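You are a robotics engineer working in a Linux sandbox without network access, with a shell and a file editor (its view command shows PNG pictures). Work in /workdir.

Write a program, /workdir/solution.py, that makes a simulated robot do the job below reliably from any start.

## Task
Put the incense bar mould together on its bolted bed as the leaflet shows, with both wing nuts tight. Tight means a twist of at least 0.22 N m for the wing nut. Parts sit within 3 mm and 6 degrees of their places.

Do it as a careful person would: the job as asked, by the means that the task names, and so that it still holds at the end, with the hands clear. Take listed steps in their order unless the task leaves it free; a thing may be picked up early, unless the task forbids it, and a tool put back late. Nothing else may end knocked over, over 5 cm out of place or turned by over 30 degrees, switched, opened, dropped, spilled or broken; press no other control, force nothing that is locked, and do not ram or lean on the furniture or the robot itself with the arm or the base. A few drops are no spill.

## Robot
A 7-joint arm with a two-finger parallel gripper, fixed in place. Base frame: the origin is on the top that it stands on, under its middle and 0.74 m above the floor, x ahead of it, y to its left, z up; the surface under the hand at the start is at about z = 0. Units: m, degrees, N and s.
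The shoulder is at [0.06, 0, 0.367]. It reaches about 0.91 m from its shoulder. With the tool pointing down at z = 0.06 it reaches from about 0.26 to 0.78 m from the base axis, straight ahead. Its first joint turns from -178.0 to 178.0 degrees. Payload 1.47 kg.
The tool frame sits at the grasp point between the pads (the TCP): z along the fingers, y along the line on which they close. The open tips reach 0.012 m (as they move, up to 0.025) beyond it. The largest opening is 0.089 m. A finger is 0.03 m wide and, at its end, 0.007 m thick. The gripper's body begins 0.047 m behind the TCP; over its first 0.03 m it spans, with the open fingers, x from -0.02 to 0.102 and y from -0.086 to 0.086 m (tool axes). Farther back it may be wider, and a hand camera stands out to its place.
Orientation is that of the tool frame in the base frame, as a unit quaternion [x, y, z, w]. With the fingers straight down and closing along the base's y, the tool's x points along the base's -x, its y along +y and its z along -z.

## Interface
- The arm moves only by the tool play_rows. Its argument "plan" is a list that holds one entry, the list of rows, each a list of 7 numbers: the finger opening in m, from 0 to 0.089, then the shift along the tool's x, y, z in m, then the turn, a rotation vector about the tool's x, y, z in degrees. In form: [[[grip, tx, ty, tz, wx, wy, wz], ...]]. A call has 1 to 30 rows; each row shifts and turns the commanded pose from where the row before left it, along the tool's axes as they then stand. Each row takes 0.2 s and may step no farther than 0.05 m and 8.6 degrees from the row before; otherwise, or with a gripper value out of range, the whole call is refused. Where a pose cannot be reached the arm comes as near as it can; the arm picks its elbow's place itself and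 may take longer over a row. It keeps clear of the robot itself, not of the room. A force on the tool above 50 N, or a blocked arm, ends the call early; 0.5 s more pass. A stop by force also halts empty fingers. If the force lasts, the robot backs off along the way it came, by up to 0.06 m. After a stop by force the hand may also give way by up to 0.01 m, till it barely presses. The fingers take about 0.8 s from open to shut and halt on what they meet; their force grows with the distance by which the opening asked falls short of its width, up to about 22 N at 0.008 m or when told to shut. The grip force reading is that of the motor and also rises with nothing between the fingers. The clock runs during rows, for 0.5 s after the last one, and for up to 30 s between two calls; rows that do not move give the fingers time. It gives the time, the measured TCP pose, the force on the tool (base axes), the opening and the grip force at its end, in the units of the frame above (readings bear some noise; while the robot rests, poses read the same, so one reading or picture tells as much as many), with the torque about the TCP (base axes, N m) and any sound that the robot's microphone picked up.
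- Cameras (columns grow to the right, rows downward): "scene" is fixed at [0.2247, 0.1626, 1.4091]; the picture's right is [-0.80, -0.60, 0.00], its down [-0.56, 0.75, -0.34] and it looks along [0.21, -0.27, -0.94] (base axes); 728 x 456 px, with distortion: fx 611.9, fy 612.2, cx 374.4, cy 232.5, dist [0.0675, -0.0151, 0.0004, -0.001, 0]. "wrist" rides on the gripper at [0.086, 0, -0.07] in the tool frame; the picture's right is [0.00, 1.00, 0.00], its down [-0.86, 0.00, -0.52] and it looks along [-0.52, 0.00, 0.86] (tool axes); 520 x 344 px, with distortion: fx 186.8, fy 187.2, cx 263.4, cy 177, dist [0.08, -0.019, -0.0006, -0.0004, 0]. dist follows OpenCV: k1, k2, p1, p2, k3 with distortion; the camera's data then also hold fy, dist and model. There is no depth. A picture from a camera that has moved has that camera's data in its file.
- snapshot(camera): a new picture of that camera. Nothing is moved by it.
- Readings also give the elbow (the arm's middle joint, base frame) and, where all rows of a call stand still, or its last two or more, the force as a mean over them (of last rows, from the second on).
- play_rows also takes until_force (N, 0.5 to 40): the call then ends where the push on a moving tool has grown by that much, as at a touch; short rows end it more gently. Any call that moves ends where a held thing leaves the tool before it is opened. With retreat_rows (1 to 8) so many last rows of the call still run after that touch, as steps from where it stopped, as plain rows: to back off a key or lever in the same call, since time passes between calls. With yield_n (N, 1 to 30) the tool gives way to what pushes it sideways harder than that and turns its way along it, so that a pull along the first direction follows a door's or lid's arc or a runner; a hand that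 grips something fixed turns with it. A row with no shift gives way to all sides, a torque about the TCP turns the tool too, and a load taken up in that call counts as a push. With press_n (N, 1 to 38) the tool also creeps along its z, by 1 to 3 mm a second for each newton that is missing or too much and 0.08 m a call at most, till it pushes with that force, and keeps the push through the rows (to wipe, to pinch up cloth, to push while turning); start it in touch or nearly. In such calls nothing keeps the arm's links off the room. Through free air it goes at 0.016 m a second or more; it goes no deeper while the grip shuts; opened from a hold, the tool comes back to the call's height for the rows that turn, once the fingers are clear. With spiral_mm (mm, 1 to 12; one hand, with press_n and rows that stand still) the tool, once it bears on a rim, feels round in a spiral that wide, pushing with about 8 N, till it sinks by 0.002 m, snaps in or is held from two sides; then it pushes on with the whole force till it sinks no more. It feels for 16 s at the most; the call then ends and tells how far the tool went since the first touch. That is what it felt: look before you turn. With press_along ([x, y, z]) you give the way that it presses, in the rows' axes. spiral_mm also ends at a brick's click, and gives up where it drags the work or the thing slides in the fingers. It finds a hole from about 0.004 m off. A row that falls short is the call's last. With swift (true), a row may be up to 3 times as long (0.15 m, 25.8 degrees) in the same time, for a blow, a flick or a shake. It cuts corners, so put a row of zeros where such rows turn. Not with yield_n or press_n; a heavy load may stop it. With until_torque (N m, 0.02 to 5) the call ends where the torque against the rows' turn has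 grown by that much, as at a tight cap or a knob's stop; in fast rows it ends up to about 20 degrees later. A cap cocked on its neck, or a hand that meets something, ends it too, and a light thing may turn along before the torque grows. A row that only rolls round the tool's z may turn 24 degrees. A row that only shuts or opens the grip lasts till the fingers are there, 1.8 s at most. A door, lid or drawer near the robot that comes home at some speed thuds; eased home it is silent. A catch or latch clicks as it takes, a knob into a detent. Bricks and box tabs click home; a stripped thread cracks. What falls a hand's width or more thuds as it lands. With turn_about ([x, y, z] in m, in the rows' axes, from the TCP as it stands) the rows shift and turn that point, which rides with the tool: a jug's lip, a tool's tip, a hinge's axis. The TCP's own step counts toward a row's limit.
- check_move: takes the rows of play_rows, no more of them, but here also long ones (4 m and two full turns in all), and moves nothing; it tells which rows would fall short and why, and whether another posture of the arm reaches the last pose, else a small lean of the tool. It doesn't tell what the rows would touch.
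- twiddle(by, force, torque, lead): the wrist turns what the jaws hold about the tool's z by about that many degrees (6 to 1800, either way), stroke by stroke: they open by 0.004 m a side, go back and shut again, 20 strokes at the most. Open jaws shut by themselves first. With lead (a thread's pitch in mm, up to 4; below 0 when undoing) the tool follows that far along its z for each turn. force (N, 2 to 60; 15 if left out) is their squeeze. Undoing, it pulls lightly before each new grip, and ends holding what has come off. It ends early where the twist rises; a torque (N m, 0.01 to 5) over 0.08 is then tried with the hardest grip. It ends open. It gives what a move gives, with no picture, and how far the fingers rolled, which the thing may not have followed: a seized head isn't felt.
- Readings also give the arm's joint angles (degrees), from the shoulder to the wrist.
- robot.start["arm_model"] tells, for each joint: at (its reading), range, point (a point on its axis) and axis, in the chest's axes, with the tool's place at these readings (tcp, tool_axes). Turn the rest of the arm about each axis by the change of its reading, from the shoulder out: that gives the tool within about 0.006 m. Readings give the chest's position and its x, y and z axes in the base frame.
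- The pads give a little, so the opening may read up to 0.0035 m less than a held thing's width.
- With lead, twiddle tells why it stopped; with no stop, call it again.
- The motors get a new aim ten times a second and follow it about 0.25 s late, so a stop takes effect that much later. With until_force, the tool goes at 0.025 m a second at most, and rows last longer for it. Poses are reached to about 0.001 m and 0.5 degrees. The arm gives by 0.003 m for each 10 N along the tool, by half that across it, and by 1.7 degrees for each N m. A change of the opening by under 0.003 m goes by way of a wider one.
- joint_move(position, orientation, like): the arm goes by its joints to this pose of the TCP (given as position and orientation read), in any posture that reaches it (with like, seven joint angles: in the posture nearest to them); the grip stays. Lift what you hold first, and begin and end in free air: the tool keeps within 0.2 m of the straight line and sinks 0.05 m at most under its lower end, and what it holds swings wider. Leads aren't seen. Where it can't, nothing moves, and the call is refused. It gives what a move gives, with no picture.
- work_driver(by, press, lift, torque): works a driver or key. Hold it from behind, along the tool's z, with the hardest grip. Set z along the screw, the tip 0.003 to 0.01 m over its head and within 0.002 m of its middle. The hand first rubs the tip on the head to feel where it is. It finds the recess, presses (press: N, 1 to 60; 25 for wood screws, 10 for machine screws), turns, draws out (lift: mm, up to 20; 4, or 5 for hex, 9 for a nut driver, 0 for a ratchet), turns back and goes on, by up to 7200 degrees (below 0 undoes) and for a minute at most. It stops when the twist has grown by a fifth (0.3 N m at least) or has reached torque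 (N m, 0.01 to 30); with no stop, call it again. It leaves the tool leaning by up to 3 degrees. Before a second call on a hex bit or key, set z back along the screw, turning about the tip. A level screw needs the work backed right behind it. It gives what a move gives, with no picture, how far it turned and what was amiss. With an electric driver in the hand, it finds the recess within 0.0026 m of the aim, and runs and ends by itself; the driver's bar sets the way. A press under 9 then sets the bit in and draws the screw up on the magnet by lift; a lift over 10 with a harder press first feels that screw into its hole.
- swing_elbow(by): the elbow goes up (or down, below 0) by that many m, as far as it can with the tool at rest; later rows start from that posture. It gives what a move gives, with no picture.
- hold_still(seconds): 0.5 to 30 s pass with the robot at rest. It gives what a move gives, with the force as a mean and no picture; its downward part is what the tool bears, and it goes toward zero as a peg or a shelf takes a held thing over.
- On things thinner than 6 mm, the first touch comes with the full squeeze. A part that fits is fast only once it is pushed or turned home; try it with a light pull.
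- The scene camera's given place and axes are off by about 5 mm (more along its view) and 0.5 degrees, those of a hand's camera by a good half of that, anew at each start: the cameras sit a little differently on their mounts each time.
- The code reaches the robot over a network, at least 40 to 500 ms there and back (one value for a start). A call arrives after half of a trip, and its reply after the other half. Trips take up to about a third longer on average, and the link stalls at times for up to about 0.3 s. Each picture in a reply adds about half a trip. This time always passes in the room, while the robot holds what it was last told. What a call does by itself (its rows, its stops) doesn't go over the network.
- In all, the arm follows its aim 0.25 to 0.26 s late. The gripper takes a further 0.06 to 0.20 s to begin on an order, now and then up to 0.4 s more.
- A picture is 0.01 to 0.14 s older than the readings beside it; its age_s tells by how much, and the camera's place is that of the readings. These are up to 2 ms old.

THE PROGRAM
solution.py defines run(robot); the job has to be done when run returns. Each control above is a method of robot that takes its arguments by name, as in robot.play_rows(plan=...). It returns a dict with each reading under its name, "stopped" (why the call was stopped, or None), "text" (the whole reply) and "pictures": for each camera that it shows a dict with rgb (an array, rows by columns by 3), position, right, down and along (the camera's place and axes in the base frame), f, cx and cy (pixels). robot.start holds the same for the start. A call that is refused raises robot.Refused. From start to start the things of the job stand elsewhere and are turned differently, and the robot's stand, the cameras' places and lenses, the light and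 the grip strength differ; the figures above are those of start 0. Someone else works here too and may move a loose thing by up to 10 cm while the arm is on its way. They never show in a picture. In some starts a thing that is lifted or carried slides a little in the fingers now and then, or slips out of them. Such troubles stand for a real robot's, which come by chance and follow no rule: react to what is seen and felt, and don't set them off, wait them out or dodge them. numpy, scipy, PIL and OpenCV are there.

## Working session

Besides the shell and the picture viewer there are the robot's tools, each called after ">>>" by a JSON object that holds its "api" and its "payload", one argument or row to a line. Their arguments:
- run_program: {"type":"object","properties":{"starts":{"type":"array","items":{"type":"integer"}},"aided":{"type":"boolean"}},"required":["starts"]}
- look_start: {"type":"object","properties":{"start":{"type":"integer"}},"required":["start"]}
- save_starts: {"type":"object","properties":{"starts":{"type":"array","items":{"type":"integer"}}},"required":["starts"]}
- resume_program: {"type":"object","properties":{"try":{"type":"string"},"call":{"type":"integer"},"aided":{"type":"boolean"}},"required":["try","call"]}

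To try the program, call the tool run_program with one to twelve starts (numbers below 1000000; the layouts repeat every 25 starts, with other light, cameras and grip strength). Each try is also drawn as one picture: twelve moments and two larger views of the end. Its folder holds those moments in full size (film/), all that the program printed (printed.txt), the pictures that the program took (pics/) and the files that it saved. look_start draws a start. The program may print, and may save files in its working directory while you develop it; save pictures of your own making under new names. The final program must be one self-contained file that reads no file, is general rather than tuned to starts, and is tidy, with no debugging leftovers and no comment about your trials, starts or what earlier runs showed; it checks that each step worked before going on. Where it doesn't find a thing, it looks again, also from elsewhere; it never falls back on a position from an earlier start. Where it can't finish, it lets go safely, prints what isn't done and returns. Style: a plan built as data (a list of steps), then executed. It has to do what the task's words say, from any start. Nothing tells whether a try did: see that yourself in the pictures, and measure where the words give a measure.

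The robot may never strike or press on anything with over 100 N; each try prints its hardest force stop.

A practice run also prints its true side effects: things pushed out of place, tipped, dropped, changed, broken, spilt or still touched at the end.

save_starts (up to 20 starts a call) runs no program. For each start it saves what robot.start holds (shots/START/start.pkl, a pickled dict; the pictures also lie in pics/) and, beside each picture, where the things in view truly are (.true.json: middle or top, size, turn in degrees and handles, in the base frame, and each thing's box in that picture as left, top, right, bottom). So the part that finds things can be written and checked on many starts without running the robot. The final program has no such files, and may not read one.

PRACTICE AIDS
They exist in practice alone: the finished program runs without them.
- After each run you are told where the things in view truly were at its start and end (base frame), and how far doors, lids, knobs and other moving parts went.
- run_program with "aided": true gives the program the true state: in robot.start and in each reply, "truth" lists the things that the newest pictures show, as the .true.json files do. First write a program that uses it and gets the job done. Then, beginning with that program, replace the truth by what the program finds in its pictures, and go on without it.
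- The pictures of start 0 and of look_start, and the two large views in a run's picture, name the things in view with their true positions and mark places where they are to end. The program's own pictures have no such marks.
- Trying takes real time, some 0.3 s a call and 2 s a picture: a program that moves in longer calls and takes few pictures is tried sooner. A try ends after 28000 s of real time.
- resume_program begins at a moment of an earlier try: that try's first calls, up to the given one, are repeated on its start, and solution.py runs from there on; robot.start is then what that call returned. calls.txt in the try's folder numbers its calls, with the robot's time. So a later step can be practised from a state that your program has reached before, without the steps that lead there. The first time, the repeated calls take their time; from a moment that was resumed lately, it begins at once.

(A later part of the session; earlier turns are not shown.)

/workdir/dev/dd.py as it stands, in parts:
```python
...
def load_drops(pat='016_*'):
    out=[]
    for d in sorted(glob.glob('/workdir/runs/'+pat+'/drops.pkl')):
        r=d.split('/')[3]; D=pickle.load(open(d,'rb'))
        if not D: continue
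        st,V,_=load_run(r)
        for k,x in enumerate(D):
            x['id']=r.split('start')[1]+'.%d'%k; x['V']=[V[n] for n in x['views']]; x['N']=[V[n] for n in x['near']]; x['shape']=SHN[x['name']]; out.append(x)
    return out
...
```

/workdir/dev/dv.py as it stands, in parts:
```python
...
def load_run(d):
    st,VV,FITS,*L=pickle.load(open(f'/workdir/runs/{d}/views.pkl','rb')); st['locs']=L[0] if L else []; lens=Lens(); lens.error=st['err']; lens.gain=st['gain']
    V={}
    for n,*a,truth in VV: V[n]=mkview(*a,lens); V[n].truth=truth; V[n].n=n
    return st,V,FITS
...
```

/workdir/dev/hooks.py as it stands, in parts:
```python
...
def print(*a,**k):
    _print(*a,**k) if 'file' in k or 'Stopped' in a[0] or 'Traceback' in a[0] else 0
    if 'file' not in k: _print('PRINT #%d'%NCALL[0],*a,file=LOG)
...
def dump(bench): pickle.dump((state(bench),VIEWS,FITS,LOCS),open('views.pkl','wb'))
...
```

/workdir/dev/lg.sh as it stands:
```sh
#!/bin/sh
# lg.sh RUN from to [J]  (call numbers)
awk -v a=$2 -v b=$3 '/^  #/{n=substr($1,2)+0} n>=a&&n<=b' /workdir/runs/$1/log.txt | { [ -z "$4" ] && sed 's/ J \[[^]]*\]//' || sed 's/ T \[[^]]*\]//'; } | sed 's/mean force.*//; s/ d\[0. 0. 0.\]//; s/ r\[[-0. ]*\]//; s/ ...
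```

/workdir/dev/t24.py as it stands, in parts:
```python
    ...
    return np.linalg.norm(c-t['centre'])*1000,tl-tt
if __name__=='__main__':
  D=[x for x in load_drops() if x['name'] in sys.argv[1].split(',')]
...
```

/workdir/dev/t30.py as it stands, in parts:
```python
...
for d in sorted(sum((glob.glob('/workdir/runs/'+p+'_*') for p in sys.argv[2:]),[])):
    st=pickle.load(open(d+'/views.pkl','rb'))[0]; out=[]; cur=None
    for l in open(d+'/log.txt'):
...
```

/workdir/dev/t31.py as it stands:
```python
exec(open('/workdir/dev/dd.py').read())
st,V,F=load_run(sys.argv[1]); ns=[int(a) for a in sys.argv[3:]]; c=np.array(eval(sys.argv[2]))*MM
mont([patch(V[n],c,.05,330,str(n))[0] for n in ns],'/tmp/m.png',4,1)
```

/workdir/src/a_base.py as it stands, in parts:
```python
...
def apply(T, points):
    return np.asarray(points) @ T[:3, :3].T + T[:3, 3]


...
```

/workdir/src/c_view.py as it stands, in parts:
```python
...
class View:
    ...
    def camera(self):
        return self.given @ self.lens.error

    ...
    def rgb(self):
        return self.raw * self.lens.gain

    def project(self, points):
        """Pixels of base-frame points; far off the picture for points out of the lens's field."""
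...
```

>>> {"api": "run_program", "payload": {
  "starts": [6,16,21,23,24,47],
  "aided": true
}}

```text
start 6: the program ran to its end; ended at 1166 s after 589 calls; force stops 0; side effects: none; picture: runs/023_start6/film.png
truly, at the start (base frame, m): mould liner middle [0.418, 0.172, 0.017], turned -94.0 degrees; end comb middle [0.264, 0.193, 0.015], turned -69.0 degrees; end comb middle [0.398, 0.334, 0.015], turned -101.0 degrees; mould wall middle [0.163, 0.664, 0.023], turned -93.0 degrees; mould wall middle [0.194, 0.662, 0.023], turned -93.0 degrees; mould wall middle [0.225, 0.66, 0.023], turned -93.0 degrees; mould wall middle [0.256, 0.658, 0.023], turned -93.0 degrees; rammer middle [0.294, 0.656, 0.032], turned -93.0 degrees; rammer middle [0.334, 0.654, 0.032], turned -93.0 degrees; rammer middle [0.374, 0.651, 0.032], turned -93.0 degrees; press bar middle [0.282, 0.072, 0.006], turned -74.0 degrees; wing nut middle [0.432, 0.404, 0.011], turned 87.0 degrees; wing nut middle [0.113, 0.339, 0.011], turned -172.0 degrees; mould leaflet middle [0.575, 0.384, 0.133], turned -92.0 degrees
truly, at the end (base frame, m): mould liner middle [0.27, 0.385, 0.015], turned 90.0 degrees; end comb middle [0.269, 0.48, 0.033], turned 90.0 degrees; end comb middle [0.269, 0.29, 0.033], turned -90.0 degrees; mould wall middle [0.243, 0.384, 0.033], turned -90.0 degrees; mould wall middle [0.261, 0.384, 0.033], turned -90.0 degrees; mould wall middle [0.279, 0.385, 0.033], turned -90.0 degrees; mould wall middle [0.296, 0.385, 0.033], turned -90.0 degrees; rammer middle [0.253, 0.384, 0.042], turned -90.0 degrees; rammer middle [0.287, 0.386, 0.042], turned -90.0 degrees; rammer middle [0.27, 0.386, 0.042], turned -90.0 degrees; press bar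 middle [0.27, 0.386, 0.082], turned 90.0 degrees; wing nut middle [0.214, 0.385, 0.099], turned 127.0 degrees; wing nut middle [0.326, 0.385, 0.099], turned 63.0 degrees; mould leaflet middle [0.575, 0.384, 0.133], turned -92.0 degrees; liner rest middle [0.418, 0.172, 0.007], turned -94.0 degrees; parts rack middle [0.268, 0.657, 0.009], turned -93.0 degrees
truly, parts that move: brown mailer right inner wall turns from 90 (shut) to 0 (open) degrees: -0 at the start, -0 to -0 on the way, -0 at the end; brown mailer right wall top turns from 90 (shut) to 0 (open) degrees: -0 at the start, -0 to -0 on the way, -0 at the end

start 16: the program ran to its end; ended at 1835 s after 950 calls; force stops 0; side effects: none; picture: runs/023_start16/film.png
truly, at the start (base frame, m): mould liner middle [0.236, -0.385, 0.017], turned -177.0 degrees; end comb middle [0.531, -0.356, 0.015], turned 83.0 degrees; end comb middle [0.305, -0.071, 0.015], turned 133.0 degrees; mould wall middle [0.69, -0.147, 0.023], turned -174.0 degrees; mould wall middle [0.693, -0.178, 0.023], turned -174.0 degrees; mould wall middle [0.696, -0.209, 0.023], turned -174.0 degrees; mould wall middle [0.7, -0.24, 0.023], turned -174.0 degrees; rammer middle [0.479, -0.033, 0.024], turned -130.0 degrees; rammer middle [0.708, -0.317, 0.032], turned -174.0 degrees; rammer middle [0.712, -0.357, 0.032], turned -174.0 degrees; press bar middle [0.172, -0.147, 0.006], turned -170.0 degrees; wing nut middle [0.093, -0.227, 0.011], turned 83.0 degrees; wing nut middle [0.236, -0.174, 0.011], turned -175.0 degrees
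truly, at the end (base frame, m): mould liner middle [0.435, -0.221, 0.015], turned -180.0 degrees; end comb middle [0.34, -0.22, 0.033], turned 180.0 degrees; end comb middle [0.53, -0.22, 0.033], turned 0.0 degrees; mould wall middle [0.435, -0.229, 0.033], turned 180.0 degrees; mould wall middle [0.435, -0.211, 0.033], turned 180.0 degrees; mould wall middle [0.435, -0.246, 0.033], turned -180.0 degrees; mould wall middle [0.434, -0.193, 0.033], turned -180.0 degrees; rammer middle [0.434, -0.237, 0.042], turned -180.0 degrees; rammer middle [0.434, -0.202, 0.042], turned -180.0 degrees; rammer middle [0.434, -0.22, 0.042], turned 180.0 degrees; press bar middle [0.435, -0.219, 0.082], turned 180.0 degrees; wing nut middle [0.435, -0.276, 0.099], turned -166.0 degrees; wing nut middle [0.435, -0.164, 0.099], turned -143.0 degrees; mould leaflet middle [0.435, -0.534, 0.133], turned 180.0 degrees; liner rest middle [0.236, -0.385, 0.007], turned -177.0 degrees; parts rack middle [0.701, -0.252, 0.009], turned -174.0 degrees
truly, parts that move: brown mailer right inner wall turns from 90 (shut) to 0 (open) degrees: -0 at the start, -0 to -0 on the way, -0 at the end; brown mailer right wall top turns from 90 (shut) to 0 (open) degrees: -0 at the start, -0 to -0 on the way, -0 at the end

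start 21: the program ran to its end; ended at 1525 s after 754 calls; force stops 0; side effects: none; picture: runs/023_start21/film.png
truly, at the start (base frame, m): mould liner middle [0.265, -0.425, 0.017], turned 180.0 degrees; end comb middle [0.439, -0.139, 0.015], turned -101.0 degrees; end comb middle [0.429, -0.399, 0.015], turned 43.0 degrees; mould wall middle [0.754, -0.117, 0.023], turned 173.0 degrees; mould wall middle [0.75, -0.148, 0.023], turned 173.0 degrees; mould wall middle [0.747, -0.178, 0.023], turned 173.0 degrees; mould wall middle [0.743, -0.209, 0.023], turned 173.0 degrees; rammer middle [0.589, -0.42, 0.024], turned -166.0 degrees; rammer middle [0.733, -0.286, 0.032], turned 173.0 degrees; rammer middle [0.728, -0.326, 0.032], turned 173.0 degrees; press bar middle [0.25, -0.299, 0.006], turned -163.0 degrees; wing nut middle [0.308, -0.15, 0.011], turned 163.0 degrees; wing nut middle [0.324, -0.206, 0.011], turned -148.0 degrees; parts rack middle [0.741, -0.221, 0.009], turned 173.0 degrees
truly, at the end (base frame, m): mould liner middle [0.485, -0.27, 0.015], turned -180.0 degrees; end comb middle [0.39, -0.27, 0.033], turned 180.0 degrees; end comb middle [0.581, -0.27, 0.033], turned 0.0 degrees; mould wall middle [0.484, -0.296, 0.033], turned 180.0 degrees; mould wall middle [0.484, -0.243, 0.033], turned 180.0 degrees; mould wall middle [0.484, -0.278, 0.033], turned 180.0 degrees; mould wall middle [0.484, -0.261, 0.033], turned 180.0 degrees; rammer middle [0.484, -0.288, 0.042], turned 180.0 degrees; rammer middle [0.484, -0.251, 0.042], turned 180.0 degrees; rammer middle [0.485, -0.27, 0.042], turned 180.0 degrees; press bar middle [0.485, -0.269, 0.082], turned -180.0 degrees; wing nut middle [0.485, -0.214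, 0.099], turned -151.0 degrees; wing nut middle [0.485, -0.326, 0.099], turned -159.0 degrees; mould leaflet middle [0.485, -0.584, 0.133], turned 180.0 degrees; liner rest middle [0.265, -0.425, 0.007], turned 180.0 degrees; parts rack middle [0.741, -0.221, 0.009], turned 173.0 degrees
truly, parts that move: brown mailer right inner wall turns from 90 (shut) to 0 (open) degrees: -0 at the start, -0 to -0 on the way, -0 at the end; brown mailer right wall top turns from 90 (shut) to 0 (open) degrees: -0 at the start, -0 to -0 on the way, -0 at the end

start 23: the program ran to its end; ended at 2118 s after 1078 calls; force stops 0; side effects: none; picture: runs/023_start23/film.png
truly, at the start (base frame, m): mould liner middle [0.184, -0.372, 0.017], turned -172.0 degrees; end comb middle [0.261, -0.099, 0.015], turned 117.0 degrees; end comb middle [0.226, -0.229, 0.015], turned -149.0 degrees; mould wall middle [0.682, -0.162, 0.023], turned -167.0 degrees; mould wall middle [0.689, -0.193, 0.023], turned -167.0 degrees; mould wall middle [0.695, -0.223, 0.023], turned -167.0 degrees; mould wall middle [0.702, -0.253, 0.023], turned -167.0 degrees; rammer middle [0.484, -0.396, 0.024], turned -1.0 degrees; rammer middle [0.484, -0.338, 0.024], turned 165.0 degrees; rammer middle [0.729, -0.368, 0.032], turned -167.0 degrees; press bar middle [0.109, -0.198, 0.006], turned 176.0 degrees; wing nut middle [0.361, -0.375, 0.011], turned 145.0 degrees; wing nut middle [0.45, -0.044, 0.011], turned 64.0 degrees; mould leaflet middle [0.435, -0.534, 0.133], turned -180.0 degrees; square incense bar middle [-0.06, -0.357, 0.008], turned -90.0 degrees; square incense bar middle [-0.06, -0.404, 0.008], turned -90.0 degrees
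truly, at the end (base frame, m): mould liner middle [0.436, -0.22, 0.015], turned 0.0 degrees; end comb middle [0.34, -0.221, 0.033], turned 180.0 degrees; end comb middle [0.53, -0.221, 0.033], turned 0.0 degrees; mould wall middle [0.434, -0.229, 0.033], turned -180.0 degrees; mould wall middle [0.434, -0.211, 0.033], turned 180.0 degrees; mould wall middle [0.434, -0.194, 0.033], turned 0.0 degrees; mould wall middle [0.434, -0.246, 0.033], turned 0.0 degrees; rammer middle [0.435, -0.238, 0.042], turned 0.0 degrees; rammer middle [0.435, -0.203, 0.042], turned 180.0 degrees; rammer middle [0.434, -0.22, 0.042], turned 180.0 degrees; press bar middle [0.436, -0.22, 0.082], turned -180.0 degrees; wing nut middle [0.435, -0.164, 0.099], turned -146.0 degrees; wing nut middle [0.435, -0.276, 0.099], turned 23.0 degrees; mould leaflet middle [0.435, -0.534, 0.133], turned -180.0 degrees; liner rest middle [0.184, -0.372, 0.007], turned -172.0 degrees; parts rack middle [0.705, -0.266, 0.009], turned -167.0 degrees
truly, parts that move: brown mailer right inner wall turns from 90 (shut) to 0 (open) degrees: -0 at the start, -0 to -0 on the way, -0 at the end; brown mailer right wall top turns from 90 (shut) to 0 (open) degrees: -0 at the start, -0 to -0 on the way, -0 at the end

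start 24: the program ran to its end; ended at 1284 s after 702 calls; force stops 0; side effects: none; picture: runs/023_start24/film.png
truly, at the start (base frame, m): mould liner middle [0.435, 0.169, 0.017], turned -87.0 degrees; end comb middle [0.419, 0.369, 0.015], turned -143.0 degrees; end comb middle [0.282, 0.142, 0.015], turned -153.0 degrees; mould wall middle [0.198, 0.641, 0.023], turned -93.0 degrees; mould wall middle [0.229, 0.64, 0.023], turned -93.0 degrees; mould wall middle [0.26, 0.638, 0.023], turned -93.0 degrees; mould wall middle [0.291, 0.637, 0.023], turned -93.0 degrees; rammer middle [0.329, 0.635, 0.032], turned -93.0 degrees; rammer middle [0.369, 0.633, 0.032], turned -93.0 degrees; rammer middle [0.409, 0.631, 0.032], turned -93.0 degrees; press bar middle [0.272, 0.031, 0.006], turned -98.0 degrees; wing nut middle [0.36, 0.232, 0.011], turned -83.0 degrees; wing nut middle [0.297, 0.214, 0.011], turned -150.0 degrees
truly, at the end (base frame, m): mould liner middle [0.27, 0.385, 0.015], turned 90.0 degrees; end comb middle [0.27, 0.29, 0.033], turned -90.0 degrees; end comb middle [0.27, 0.48, 0.033], turned 89.0 degrees; mould wall middle [0.279, 0.385, 0.033], turned -90.0 degrees; mould wall middle [0.296, 0.384, 0.033], turned -90.0 degrees; mould wall middle [0.243, 0.384, 0.033], turned -90.0 degrees; mould wall middle [0.261, 0.385, 0.033], turned -90.0 degrees; rammer middle [0.287, 0.384, 0.042], turned -90.0 degrees; rammer middle [0.251, 0.385, 0.042], turned -90.0 degrees; rammer middle [0.269, 0.385, 0.042], turned -90.0 degrees; press bar middle [0.271, 0.386, 0.082], turned -90.0 degrees; wing nut middle [0.326, 0.385, 0.099], turned -66.0 degrees; wing nut middle [0.214, 0.385, 0.099], turned 127.0 degrees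; mould leaflet middle [0.584, 0.385, 0.133], turned -90.0 degrees; liner rest middle [0.435, 0.169, 0.007], turned -87.0 degrees; parts rack middle [0.303, 0.636, 0.009], turned -93.0 degrees
truly, parts that move: brown mailer right inner wall turns from 90 (shut) to 0 (open) degrees: -0 at the start, -0 to -0 on the way, -0 at the end; brown mailer right wall top turns from 90 (shut) to 0 (open) degrees: -0 at the start, -0 to -0 on the way, -0 at the end

start 47: the program ran to its end; ended at 4630 s after 1673 calls; force stops 0; side effects: none; picture: runs/023_start47/film.png
truly, at the start (base frame, m): mould liner middle [0.382, -0.219, 0.017], turned -135.0 degrees; end comb middle [0.24, -0.032, 0.015], turned 22.0 degrees; end comb middle [0.186, -0.075, 0.015], turned -145.0 degrees; mould wall middle [0.526, 0.329, 0.023], turned -139.0 degrees; mould wall middle [0.546, 0.306, 0.023], turned -139.0 degrees; mould wall middle [0.566, 0.283, 0.023], turned -139.0 degrees; mould wall middle [0.587, 0.259, 0.023], turned -139.0 degrees; rammer middle [0.59, 0.008, 0.024], turned 50.0 degrees; rammer middle [0.638, 0.2, 0.032], turned -139.0 degrees; rammer middle [0.664, 0.17, 0.032], turned -139.0 degrees; press bar middle [0.204, -0.17, 0.006], turned -133.0 degrees; wing nut middle [0.495, -0.111, 0.011], turned -104.0 degrees; wing nut middle [0.226, -0.273, 0.011], turned 24.0 degrees; mould leaflet middle [0.65, -0.176, 0.133], turned -135.0 degrees; square incense bar middle [0.208, -0.434, 0.008], turned -45.0 degrees; square incense bar middle [0.175, -0.401, 0.008], turned -45.0 degrees
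truly, at the end (base frame, m): mould liner middle [0.428, 0.046, 0.015], turned -135.0 degrees; end comb middle [0.495, 0.113, 0.033], turned 45.0 degrees; end comb middle [0.361, -0.022, 0.033], turned -135.0 degrees; mould wall middle [0.409, 0.063, 0.033], turned -135.0 degrees; mould wall middle [0.446, 0.027, 0.033], turned -135.0 degrees; mould wall middle [0.434, 0.04, 0.033], turned -135.0 degrees; mould wall middle [0.421, 0.052, 0.033], turned -135.0 degrees; rammer middle [0.415, 0.057, 0.042], turned 45.0 degrees; rammer middle [0.427, 0.046, 0.042], turned -135.0 degrees; rammer middle [0.439, 0.032, 0.042], turned -135.0 degrees; press bar middle [0.428, 0.046, 0.082], turned -135.0 degrees; wing nut middle [0.467, 0.006, 0.099], turned 57.0 degrees; wing nut middle [0.388, 0.085, 0.099], turned -110.0 degrees; mould leaflet middle [0.65, -0.176, 0.133], turned -135.0 degrees; liner rest middle [0.382, -0.219, 0.007], turned -135.0 degrees; parts rack middle [0.595, 0.25, 0.009], turned -139.0 degrees
truly, parts that move: brown mailer right inner wall turns from 90 (shut) to 0 (open) degrees: -0 at the start, -0 to -0 on the way, -0 at the end; brown mailer right wall top turns from 90 (shut) to 0 (open) degrees: -0 at the start, -0 to -0 on the way, -0 at the end
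```

```bash
cd /workdir; python dev/sm.py 023
```

```text
023_start16 done 13 t 1835 calls 950 maxJ3 82 J5 61 Fmax (6, 915) 
     #54 the end comb is not where it was. [t0] lowerF#228 lowerF#240 
     #292 the wall does not go in. [t0] 
     #321 the part has slipped in the fingers or out of them. [t90] rel top [t0] 
   DROP wing nut [t0] rel 
     #556 the part has slipped in the fingers or out of them. [t0] 
   DROP wing nut [t0] 
   DROP wing nut [t0] 
   DROP wing nut [t50 m0.76] rel 
     #657 the part has slipped in the fingers or out of them. [t33] rel [t0] 
   DROP wing nut [t0] rel [t0] 
   DROP wing nut [t0] 
   DROP wing nut [t0]
023_start21 done 13 t 1525 calls 754 maxJ3 65 J5 36 Fmax (11, 431) 
   DROP wing nut [t90] rel [t90] rel 
     #431 the fingers missed the wing nut. [t122] rel [t90] rel 
     #484 the part has slipped in the fingers or out of them. [t0] 
   DROP wing nut [t0] 
   DROP wing nut [t0] 
     #641 the part has slipped in the fingers or out of them. [t0] 
   DROP wing nut [t0]
023_start23 done 13 t 2118 calls 1078 maxJ3 89 J5 135 Fmax (16, 565) 
     #38 the part has slipped in the fingers or out of them. [t0] enterF#119 lowerF#186 enterF#229 lowerF#271 
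   DROP wing nut [t90] rel [t90] rel 
     #486 the part has slipped in the fingers or out of them. [t90] rel [t0] 
   DROP wing nut [t90 m0.74] rel 
     #565 the fingers missed the wing nut. [t90] rel [t90] rel [t0] 
   DROP wing nut [t0] rel [t0] 
   DROP wing nut [t90] rel [t0] 
   DROP wing nut [t33] rel [t0] 
   DROP wing nut [t79] rel [t90] rel 
     #842 the part has slipped in the fingers or out of them. [t0] 
   DROP wing nut [t122] rel [t90] rel [t0]
023_start24 done 13 t 1284 calls 702 maxJ3 116 J5 141 Fmax (7, 486) enterF#50 
   DROP wing nut [t90] rel [t0] 
   DROP wing nut [t0] 
   DROP wing nut [t90] rel 
     #541 the part has slipped in the fingers or out of them. [t122] rel [t90] rel [t0] 
   DROP wing nut [t0]
023_start47 done 13 t 4630 calls 1673 maxJ3 116 J5 160 Fmax (9, 896) lowerF#155 lowerF#219 
   DROP wing nut [NOT m0.52] [t58 m0.70] rel dra [NOT m0.51] [t58 m0.59 ERR10#398] rel dra [NOT m0.54] [t58 m0.66] rel dra [t58 m0.57] rel dra [NOT m0.46] [NOT m0.45] [NOT m0.33] [t58] rel dra [t58 m0.56] rel dra 
     #469 the wing nut does not come to stand upright. [NOT m0.48] [NOT m0.45] [NOT m0.54] [t58] rel dra [NOT m0.49] [NOT m0.48] [NOT m0.39] [t58] rel dra [NOT m0.53] [NOT m0.53] [NOT m0.35] [t58] rel dra [t58 m0.58] rel dra [NOT m0.55] [NOT m0.53] [NOT m0.26] [t58] rel dra [NOT m0.42] [NOT m0.31] [NOT m0.31] [t58] rel dra 
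     #638 the wing nut does not come to stand upright. [t58 m0.55 ERR13#647] rel dra [NOT m0.51] [NOT m0.52] [NOT m0.34] [t58] rel dra [NOT m0.54] [t58 m0.63 ERR10#702] rel dra [NOT m0.39] [NOT m0.44] [t58 m0.56 ERR271#733] rel 
     #739 the wing nut is not where it was. [NOT m0.40] [NOT m0.35] [NOT m0.37] [NOT m0.37] [NOT m0.34] [NOT m0.39] [NOT m0.45] 
   DROP wing nut [t49 m0.69] rel [t0] 
   DROP wing nut [t0] [NOT m0.50] [NOT m0.23] [NOT m0.39] [NOT m0.35] [t58 m0.56 ERR230#1027] rel 
     #1037 the fingers missed the wing nut. [NOT m0.42] [NOT m0.31] [NOT m0.50] [NOT m0.51] [NOT m0.32] [NOT m0.37] [NOT m0.49] [NOT m0.33] [NOT m0.38] [NOT m0.42] [NOT m0.40] [NOT m0.53] [NOT m0.47] [NOT m0.44] [t58 m0.75] rel dra [NOT m0.50] [t58 m0.58] rel dra [NOT m0.38] [t58 m0.56 ERR10#1225] rel dra [NOT m0.54] [NOT m0.43] [NOT m0.35] [t58] rel dra [NOT m0.46] [NOT m0.30] [NOT m0.39] [t58] rel dra [t58 m0.63 ERR4#1304] rel dra 
     #1304 the wing nut does not come to stand upright. [NOT m0.52] [NOT m0.52] [NOT m0.29] [t58] rel dra [t58 m0.55] rel dra [NOT m0.49] [NOT m0.33] [NOT m0.39] [t58] dra [NOT m0.52] [t58 m0.56] dra [NOT m0.50] [t58 m0.61 ERR4#1409] dra [NOT m0.53] [t58 m0.67] [t90] [t90] [t0] 
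     #1497 the wing nut is not where it was. [t0] 
   DROP wing nut [t122] [t90] [t0] 
   DROP wing nut [t0]
023_start6 done 13 t 1166 calls 589 maxJ3 127 J5 96 Fmax (8, 550) 
     #52 the end comb is not where it was. [t0] 
   DROP wing nut [t0] 
   DROP wing nut [t0] rel [t0] 
   DROP wing nut [t0]
```

```bash
cd /workdir; grep -E "^(recover|drag|relay)" runs/023_start47/log.txt | grep True | head -8 | cut -c1-190;  grep -E "^recover" runs/023_start47/log.txt | tail -9 | cut -c1-190; dev/lg.sh 023_start47 378 392; dev/lg.sh 023_start47 1440 1455
```

```text
recover wing nut [387.  86. 109.] [379, 381, 383] True m0.70 cpu 6 [-27.  44.  18.] up [-0.6 -0.6  0.5]  TRUE-belief [-0.8 -1.   1.4] tilt 58 (belief 59.8)
recover wing nut [377.  59.  18.] [395, 397, 399] True m0.59 cpu 6 [-29.  44.  16.] up [-0.2 -1.   0. ]  TRUE-belief [  0.  -10.1  -2.6] tilt 58 (belief 90.0)
recover wing nut [376.  57.  15.] [418, 420, 422] True m0.66 cpu 7 [-27.  44.  18.] up [-0.6 -0.6  0.5]  TRUE-belief [-1.1 -0.4  1.7] tilt 58 (belief 59.5)
recover wing nut [377.  59.  18.] [426, 428, 430] True m0.57 cpu 6 [-27.  45.  17.] up [-0.6 -0.6  0.5]  TRUE-belief [-1.9 -1.4  2.3] tilt 58 (belief 60.1)
recover wing nut [279. 130.  17.] [458, 460, 462] True m0.94 cpu 6 [-26.  45.  20.] up [0.6 0.6 0.5]  TRUE-belief [ 0.3 -0.6  1.4] tilt 58 (belief 61.5)
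recover wing nut [377.  60.  19.] [466, 468, 470] True m0.56 cpu 7 [-27.  45.  17.] up [-0.6 -0.6  0.5]  TRUE-belief [-2.1 -1.3  2.4] tilt 58 (belief 59.8)
recover wing nut [279. 130.  16.] [499, 501, 503] True m0.95 cpu 6 [-27.  44.  18.] up [0.6 0.6 0.5]  TRUE-belief [0.9 1.2 1.7] tilt 58 (belief 61.1)
recover wing nut [280. 130.  18.] [531, 533, 535] True m0.87 cpu 6 [-26.  45.  19.] up [0.6 0.6 0.5]  TRUE-belief [ 0.7 -0.   1.7] tilt 58 (belief 61.9)
recover wing nut [377.  59.  17.] [1422, 1424, 1426] True m0.67 cpu 7 [-26.  45.  18.] up [-0.5 -0.7  0.5]  TRUE-belief [-0.5 -2.1  2.3] tilt 58 (belief 62.5)
recover wing nut [377.  60.  17.] [1438, 1440, 1442] True m0.98 cpu 11 [-27.  54.  19.] up [-0.3 -1.  -0. ]  TRUE-belief [-0.6 -1.4  0.7] tilt 90 (belief 90.0)
recover wing nut [353. 227.   8.] [1465, 1467, 1469] True m1.00 cpu 11 [ 78. 181.   8.] up [-0.3  1.  -0. ]  TRUE-belief [0.4 1.  1.6] tilt 90 (belief 90.0)
recover wing nut [443. 380.   4.] [1488, 1490, 1492] True m0.97 cpu 8 [244. 226.   1.] up [-0.  0.  1.] snap TRUE-belief [-1.2 -0.3  0.5] tilt 0 (belief 0.0)
recover wing nut [440. 379.   0.] [1503, 1505, 1507] True m0.98 cpu 7 [171. 220.   1.] up [-0.  0.  1.] snap TRUE-belief [-1.4  0.2  0.5] tilt 0 (belief 0.0)
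recover wing nut [465.   6. 109.] [1525, 1527, 1529] True m0.82 cpu 10 [  12. -130.   13.] up [-0.  -0.9 -0.5]  TRUE-belief [ 1.  -1.9  0.6] tilt 122 (belief 120.4)
recover wing nut [ 387. -338.    9.] [1549, 1551, 1553] True m0.99 cpu 10 [-298. -244.    8.] up [ 0.3 -1.   0. ]  TRUE-belief [-0.6 -0.4  1.4] tilt 90 (belief 90.0)
recover wing nut [ 389. -341.    4.] [1573, 1575, 1577] True m0.98 cpu 9 [-302. -247.    1.] up [ 0. -0.  1.] snap TRUE-belief [0.  1.1 0.5] tilt 0 (belief 0.0)
recover wing nut [467.   7. 104.] [1597, 1599, 1601] True m0.97 cpu 13 [  0. -56.  96.] up [0. 0. 1.]  TRUE-belief [-1.  -0.3  0.5] tilt 0 (belief 1.3)
 #378 t673 n8 d[ -4.3 -84.2 195. ] r[-0. -3. -0.1] p [390.3 58. 134.6] F [-0.2, -0.5, 0.8] T [0.0, -0.03, 0.01] w12.0
 #380 t679 n23 d[-23.7 -82.7 8.9] r[-18.8 13. 121.4] p [312. 120.7 94.9] F [0.3, -1.6, 0.0] T [0.04, 0.04, 0.01] w12.0
 #382 t682 n12 d[ 61.7 -38.7 -20.5] r[ -9.7 -32.6 40.3] p [376.9 111.1 134.5] F [0.8, 0.2, 0.0] T [0.0, -0.03, 0.0] w12.0
recover wing nut [387. 86. 109.] [379, 381, 383] True m0.70 cpu 6 [-27. 44. 18.] up [-0.6 -0.6 0.5] TRUE-belief [-0.8 -1. 1.4] tilt 58 (belief 59.8)
choose
 drop None cpu 0.0
relay
 -> relay False
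drag wing nut
 #384 t715 n8 d[ 1.9 -84.5 -195.5] r[-0.1 3. 0. ] p [456.9 139.9 330.7] F [0.2, -0.1, -0.2] T [0.0, 0.0, -0.03] w12.0
 #385 t719 join n1 p [473.4 74. 329.5] F [0.1, 0.3, 0.7] T [0.0, 0.01, 0.04] w12.0
 #386 t720 n6 d[-15.9 -98.7 115.1] r[-0.1 -3.1 -0.1] p [375. 56.5 214.6] F [0.2, 0.9, 0.0] T [0.0, -0.01, 0.01] w12.0
 #388 t724 n14 d[-35.3 -31. 15.7] r[-5.2 10.4 80.4] p [326.2 45.2 195.2] F [-0.5, 0.6, 0.5] T [-0.01, -0.02, 0.0] w12.0
 #390 t728 n14 d[ 38. -27.6 -14.4] r[ -5.3 -10.4 80.3] p [375.5 53.4 214.9] F [-0.6, 0.8, -0.2] T [-0.01, 0.03, -0.02] w12.0
recover wing nut [377. 59. 18.] [387, 389, 391] False m0.51 cpu 6
 #392 t736 n6 d[ 14.4 -99.2 -115.7] r[-0.2 2.7 0. ] p [474.7 70.1 329.8] F [0.3, -0.6, 0.8] T [0.01, 0.03, -0.02] w12.0
 #1441 t4063 n14 d[ 37.9 -27.6 -15.4] r[ -5.6 -10.5 80.4] p [375.3 54.2 214.6] F [-0.3, -0.1, 0.5] T [-0.03, 0.03, -0.04] w0.0
recover wing nut [377. 60. 17.] [1438, 1440, 1442] True m0.98 cpu 11 [-27. 54. 19.] up [-0.3 -1. -0. ] TRUE-belief [-0.6 -1.4 0.7] tilt 90 (belief 90.0)
choose
 drop None cpu 0.0
relay
grip wing nut
 at [369. 66. 18.] grasp [ 3.3 -29.7 5.5] [ 29.6 -110.4 -110.4] w11+6 lean 47 span/roll [201. 71.]
 #1443 t4088 n6 d[ 14.6 -98.8 -115.9] r[ 0. 2.8 -0. ] p [474.9 71.9 329.4] F [0.0, 0.3, -1.1] T [-0.01, 0.01, 0.01] w16.7
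 #1444 t4090 join n1 p [462.8 119.1 330. ] F [-0.5, 1.1, 0.3] T [-0.03, -0.04, 0.02] w16.7
 #1445 t4094 n13 d[-201.8 86. 178.7] r[ 0.1 47.4 0. ] p [320.9 76.4 81.8] F [-0.3, -0.8, -1.0] T [0.03, 0.02, -0.02] w16.7
 fit check_place wing nut [1438, 1440, 1442, 1446] m0.94 s1.00 moved [-0.4 -1. -0.1] [-2.9 0.5 -0. ]
 fit check_place wing nut [1446] m1.00 s0.87 moved [-0.2 -0. 0.1] [-0.1 -0.1 -0. ]
 #1447 t4096 n4 d[ 0.4 0.8 39.4] r[ 0.4 -0. -0.4] p [348.5 67. 55.4] F [0.3, 0.4, -1.1] T [0.0, 0.01, 0.0] w16.7
 fit check_place wing nut [1438, 1440, 1442, 1446, 1448] m0.91 s1.00 moved [-0.1 -0.5 -0.1] [-3. 1.2 -0.2]
 fit check_place wing nut [1448] m0.80 s0.71 moved [-0.1 -0. 0.1] [-0.1 -0.1 -0.1]
 #1449 t4098 n5 d[-0. 0. 12.6] UF5 p [356.6 64. 46.7] F [0.3, 0.7, 1.3] T [-0.01, -0.01, 0.0] w16.7
 #1450 t4099 n2 d[ 0.6 -0.3 0.7] r[-0. -0.5 0. ] p [357.6 63.5 46.7] F [0.0, -0.5, -0.8] T [0.0, 0.02, 0.0] w16.7
 #1451 t4100 n2 d[ 0. 0. -0.] r[0. 0.5 0. ] p [357.1 63.5 46.5] F [0.7, 0.2, 0.5] T [0.0, 0.0, -0.02] w16.7
 #1452 t4101 n2 d[ 0. -0. 0.] r[-0.5 0. 0. ] p [357.3 63.6 46.5] F [-0.4, -0.4, 0.7] T [-0.02, 0.02, -0.01] w16.7
 #1453 t4102 n2 d[-0. 0. -0.] r[-0. -0.5 0. ] p [357.4 63.7 46.5] F [0.7, 0.4, -1.0] T [0.03, 0.01, 0.01] w16.7
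 #1454 t4104 n2 p [357.4 63.6 46.6] F [0.0, -0.4, 0.1] T [0.01, -0.04, 0.01] w12.2 
 #1455 t4105 n4 d[ 13.1 -0. -12.3] UF15 p [357.1 64. 65.2] F [-0.2, 1.0, -0.4] T [0.0, 0.03, -0.02] w12.2
put_down wing nut
```

```bash
cd /workdir; for a in "21 484" "23 486" "23 842" "24 541" "16 657" "16 556" "21 641"; do set -- $a; echo "== $a"; dev/lg.sh 023_start$1 $(($2-14)) $2 | grep -v "snap\|fit check" | grep -E "grasp|#" | tail -7 | cut -c1-170; done
```

```text
== 21 484
 #479 t943 n8 d[ 0. 0. 22.] UF5 p [ 595.1 -111.1 22.9] F [0.5, 0.3, 0.5] T [0.01, 0.02, 0.04] w66.8
 #480 t944 n2 d[-0.7 -0.7 -2. ] p [ 595.2 -111.2 25.6] F [0.1, -0.3, 0.1] T [0.0, -0.02, 0.0] w66.8
 #481 t945 n2 d[-0.8 -0.7 0. ] p [ 595.5 -109.9 25.2] F [0.9, -0.4, 0.2] T [0.0, 0.02, -0.03] w66.8
 #482 t947 n2 p [ 595.7 -109.9 25.5] F [-0.2, 0.4, 1.3] T [0.04, -0.02, -0.01] w40.6 
 #483 t949 n4 d[ 0. -0.1 -18. ] UF15 p [ 595. -109.3 42.7] F [-0.2, 0.8, 0.5] T [-0.04, -0.02, -0.01] w40.6
 #484 t956 n20 d[-17.3 -39.9 -19. ] r[ 21.1 55.1 -41.9] p [604.2 -72.7 69.5] F [0.1, -0.3, -0.4] T [0.01, 0.01, -0.01] w0.1 stopped in row 18: the held thing left the too
PRINT #484 Setback: the part has slipped in the fingers or out of them.
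== 23 486
 #481 t868 n7 d[-0. -0. 21.] UF5 p [533.1 -89.2 24.4] F [-0.1, 0.0, 0.3] T [0.02, -0.02, -0.01] w67.1
 #482 t870 n2 d[ 0. -1. -0.] p [534.2 -89.1 23.5] F [-0.6, 0.1, -0.9] T [-0.02, 0.01, 0.0] w67.1
 #483 t871 n2 d[ 0. 0. -2.] p [534.3 -89.1 25.5] F [-0.6, -1.2, -0.3] T [-0.01, -0.01, 0.01] w67.1
 #484 t872 n2 p [534.2 -88.6 25.6] F [0.0, -0.5, 0.4] T [-0.01, -0.04, -0.01] w40.1 
 #485 t874 n4 d[ 0. 0.3 -18. ] UF15 p [534.1 -90.1 43.2] F [0.0, -0.5, -1.4] T [0.01, 0.02, 0.0] w40.1
 #486 t878 n25 d[-23.9 -10.5 -24.3] r[ 36.9 42.8 -80.9] p [533. -84.5 66.8] F [-0.3, -0.3, -0.1] T [0.03, 0.02, 0.02] w0.0 stopped in row 8: the held thing left the tool
PRINT #486 Setback: the part has slipped in the fingers or out of them.
== 23 842
 #837 t1605 n2 d[ 0.3 -1. -0. ] p [525.4 -64.8 24.4] F [-0.6, 0.0, -1.1] T [0.01, -0.03, -0.01] w67.1
 #838 t1606 n2 d[1. 0.3 0. ] p [526.7 -65. 25.7] F [-0.2, -0.4, 0.2] T [-0.02, -0.02, -0.03] w67.1
 #839 t1608 n2 p [526.6 -64.9 25.8] F [-0.6, 1.0, 0.6] T [-0.05, 0.0, 0.0] w40.0 
 #840 t1610 n4 d[ 0.1 0.3 -18. ] UF15 p [526.6 -64.5 42.3] F [-0.8, -0.2, -0.8] T [0.01, -0.02, -0.01] w40.0
 #841 t1617 n17 d[16.4 7.3 -9.3] r[-11.8 58. 24.6] p [556.8 -69.1 60.5] F [0.1, -0.2, 0.0] T [-0.01, 0.04, 0.01] w40.0
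 #842 t1619 n14 d[-22.6 0. 13. ] UF4 p [554. -68.3 48.8] F [0.0, -0.2, -0.3] T [0.0, -0.01, -0.02] w0.3 stopped in row 8: the held thing left the tool
PRINT #842 Setback: the part has slipped in the fingers or out of them.
== 24 541
 #536 t938 n8 d[ 0. 0. 21.3] UF5 p [390.8 353. 25.5] F [-1.1, -0.5, 0.3] T [0.02, -0.02, 0.04] w67.0
 #537 t940 n2 p [390.8 353. 25.4] F [0.0, 0.2, 0.6] T [0.01, 0.04, -0.01] w40.2 
 #538 t941 n4 d[ 0.1 0.1 -18. ] UF15 p [390.8 353.5 42.4] F [0.3, -0.3, -0.8] T [0.0, -0.04, -0.01] w40.2
 #539 t950 n30 d[ 210.4 -130.7 -18.5] r[-23.4 27.9 23.6] p [202.6 536.4 69.3] F [0.5, 0.4, -1.1] T [-0.01, -0.02, 0.01] w40.2
 #540 t955 n21 d[ 45.1 -104. 11.9] r[ 6.4 24. 18.3] p [ 93.1 578.3 58.3] F [-0.5, 0.4, 0.1] T [0.0, -0.02, 0.0] w37.7
 #541 t956 n13 d[-21.3 -0.1 12.3] UF4 p [ 93.7 578.7 56.2] F [0.7, 0.5, 0.2] T [-0.02, -0.02, 0.03] w0.0 stopped in row 3: the held thing left the tool
PRINT #541 Setback: the part has slipped in the fingers or out of them.
== 16 657
 #652 t1242 n2 d[-0. 1. -0.] p [ 436.3 -137.1 148.8] F [-0.2, 0.4, -0.7] T [-0.02, -0.01, 0.01] w30.0
 #653 t1243 n2 d[ 0. -1. 0.] p [ 435.5 -136.5 147.6] F [-0.4, 0.2, -0.5] T [0.01, 0.0, -0.01] w30.0
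 #654 t1244 n2 d[-0.3 -0. -1. ] p [ 435.5 -136.5 148.7] F [0.4, -0.6, 0.3] T [-0.01, -0.02, 0.01] w30.0
 #655 t1246 n7 d[ 0. 0. 18.1] UF5 p [ 435. -141.3 132.2] F [0.3, -0.7, -1.0] T [0.01, -0.03, -0.03] w30.0
 #656 t1247 n2 p [ 435. -141.4 132.2] F [0.0, -0.9, 0.0] T [0.02, -0.04, -0.01] w4.7 
 #657 t1249 n4 d[ -4.6 -0.2 -17.4] UF15 p [ 433.9 -140.6 148.6] F [0.4, 0.0, 0.4] T [0.0, 0.0, 0.04] w0.0
PRINT #657 Setback: the part has slipped in the fingers or out of them.
== 16 556
 #551 t1044 n2 d[-0.9 0.5 2. ] p [ 319.6 -162.3 62.2] F [-0.4, -0.3, -1.0] T [0.0, 0.0, -0.03] w15.9
 #552 t1046 n5 d[ 0. 0. 12.4] UF5 p [ 319.2 -162.5 50.2] F [0.0, 0.0, -0.5] T [-0.02, -0.01, 0.01] w15.9
 #553 t1047 n2 p [ 319. -162.4 50.2] F [0.4, 0.3, 0.3] T [-0.01, 0.02, -0.01] w4.3 
 #554 t1049 n4 d[ -0. -0.1 -18. ] UF15 p [ 319.4 -162.3 68.6] F [0.5, -0.2, -0.4] T [0.01, 0.01, -0.01] w4.3
 #555 t1056 n19 d[ 23.9 -182.7 5.8] r[ -0.3 -0.1 -28.7] p [389.4 4.5 63.2] F [-0.6, -0.2, 0.0] T [-0.02, -0.01, -0.01] w4.3
 #556 t1059 n13 d[-0.1 -0.1 25.5] UF4 p [390. 6.2 46. ] F [-0.5, -0.2, -0.8] T [-0.02, 0.02, -0.01] w0.0 stopped in row 10: TOUCH
PRINT #556 Setback: the part has slipped in the fingers or out of them.
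== 21 641
 #636 t1271 n2 d[1.2 1.9 0. ] p [ 325.2 -206.9 39.9] F [1.0, 0.2, 0.3] T [-0.01, 0.01, 0.03] w18.2
 #637 t1272 n2 d[-0.8 -0.5 2. ] p [ 323.7 -206.5 37.1] F [-0.6, 0.6, -0.3] T [0.01, -0.03, 0.01] w18.2
 #638 t1273 n2 d[ 0.8 0.5 -1. ] p [ 325.2 -206.7 38.1] F [0.3, 0.8, -0.3] T [0.02, 0.01, -0.02] w18.2
 #639 t1274 n2 d[-0.8 -0.5 -0. ] p [ 323.8 -206.4 38.2] F [-0.1, 0.0, -0.1] T [0.01, -0.02, 0.03] w18.2
 #640 t1276 n2 p [ 323.8 -206.4 38.1] F [0.8, 0.1, 0.1] T [-0.01, 0.03, 0.0] w4.1 
 #641 t1278 n4 d[ -0. 0. -18.] UF15 p [ 323.8 -206.7 56.4] F [0.4, 0.2, 0.5] T [0.0, -0.03, 0.01] w0.2
PRINT #641 Setback: the part has slipped in the fingers or out of them.
```

```bash
cd /workdir; python dev/t31.py 023_start47 377,59,22 379 381 383 387 389 391 434 436 438 458 460 462
```

```text
(no output)
```

View /tmp/m.png

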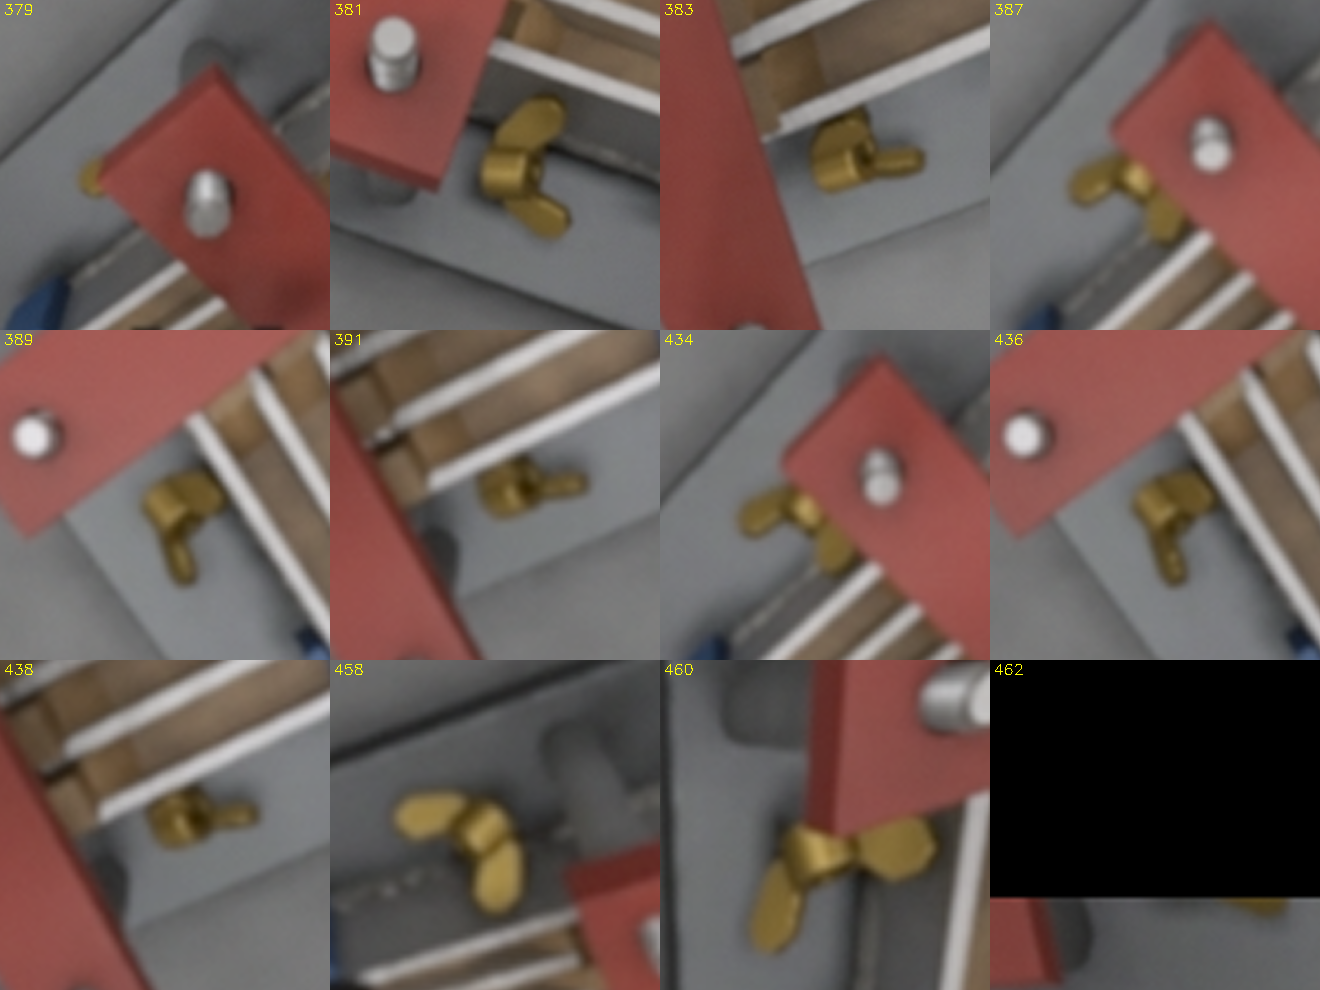

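```bash
cd /workdir/dev; cat > t34.py <<'E'
from dd import *
import time
def cases(pats,name='wing nut'):
    for pat in pats:
      for d in sorted(glob.glob('/workdir/runs/'+pat+'/views.pkl')):
        r=d.split('/')[3]; st,V,F=load_run(r); last=[]
        for nm,T,ns,s,P in st['locs']:
            if nm!=name: continue
            views=[V[n] for n in ns]; known=[p[1] for p in s['parts'] if p[0]==nm]
            ts=[t for n in V if ns[0]-1<=n<=ns[-1]+3 for t in V[n].truth or [] if t['name']==nm and all(np.linalg.norm(apply(K,(0,0,.0106))-t['centre'])>.012 for K in known)]
            if ts: t=ts[0]
            else: continue
            key=(*np.round(np.array(t['centre']),3),*np.round(T[:2,3],2))
            if key in last: continue
            last.append(key)
            for v in views: v.truth=None
            yield dict(id=r[4:].replace('start','')+'#%d'%ns[0],T=T,V=views,st=s,P=P,t=t)
if __name__=='__main__':
    C=list(cases(['022_*','023_*'])); print(len(C))
    pickle.dump([{**c,'V':[(v.raw.astype(np.uint8),v.given,v.focus,v.centre,v.dist,v.opening) for v in c['V']],'err':c['V'][0].lens.error,'gain':c['V'][0].lens.gain} for c in C],open('/workdir/dev/nutcases.pkl','wb'))
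    rng=np.random.default_rng(0)
    for c in C[::9]:
        out=[]
        v=c['V'][0]; rgb=cv2.GaussianBlur(v.rgb,(0,0),.6); r,g,b=rgb.transpose(2,0,1)
        u=v.project(np.array(c['t']['centre'])); yy,xx=np.mgrid[:344,:520]; near=np.hypot(xx-u[0],yy-u[1])<.022*187/np.linalg.norm(v.camera[:3,3]-c['t']['centre'])
        viv=(r-b>.3*r)&(r>35); h=(g-b)/np.maximum(r-b,1)
        if (near&viv).sum()>5: print(c['id'],(near&viv).sum(),np.round(np.percentile(h[near&viv],[10,50,90]),2),'others',np.histogram(h[viv&~near],[.3,.5,.55,.6,.65,.7,.8,.9,1])[0])
E
python t34.py
```

```text
166
25#644 242 [0.65 0.7  0.75] others [4313 2464 1607  217    3    0    0    0]
37#593 225 [0.65 0.75 0.81] others [ 6022  5676 10145    75   166     4     0     0]
39#655 224 [0.66 0.77 0.81] others [ 4818  4579 10091    45     0     0     0     0]
39#1207 401 [0.08 0.65 0.67] others [ 4940  6682 14168   104    46     8     0     0]
39#1407 469 [0.61 0.66 0.68] others [6342 8523 9641  170  373   46    0    0]
39#1515 144 [0.62 0.65 0.67] others [ 1754 11242 10236   423   121    74    12     0]
40#545 214 [0.67 0.68 0.72] others [6727 3712 1604  279  281   47    1    0]
40#862 238 [0.65 0.75 0.79] others [3116 2832 1398   20    1    0    0    0]
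40#1422 229 [0.65 0.74 0.77] others [3167 2781 1391   13    1    0    0    0]
16#640 888 [0.06 0.26 0.66] others [ 6547  4863 12516   101   122     1     0     0]
21#437 312 [0.63 0.66 0.68] others [ 4514  4512 13811   129    93     5     0     0]
23#492 377 [0.66 0.69 0.71] others [2720 3436 7556   39   89   95   84    0]
23#720 222 [0.68 0.74 0.78] others [2357 3008 6150   57   56  155   36    0]
24#371 406 [0.65 0.7  0.76] others [ 6440  6630 15092   410   146   144     0     0]
47#387 446 [0.07 0.37 0.67] others [5911 3748 3162  242   33   12    0    0]
47#777 305 [0.22 0.66 0.68] others [ 2242  6965 12958   205    48     0     0     0]
47#1024 490 [0.06 0.07 0.11] others [6616 3553 1228  210  321   95    0    0]
47#1190 291 [0.43 0.67 0.69] others [ 5710  5784 13262   227    32     1     0     0]
6#372 1128 [0.07 0.18 0.74] others [ 6572  3455 13260   252   106   210    28     0]
```

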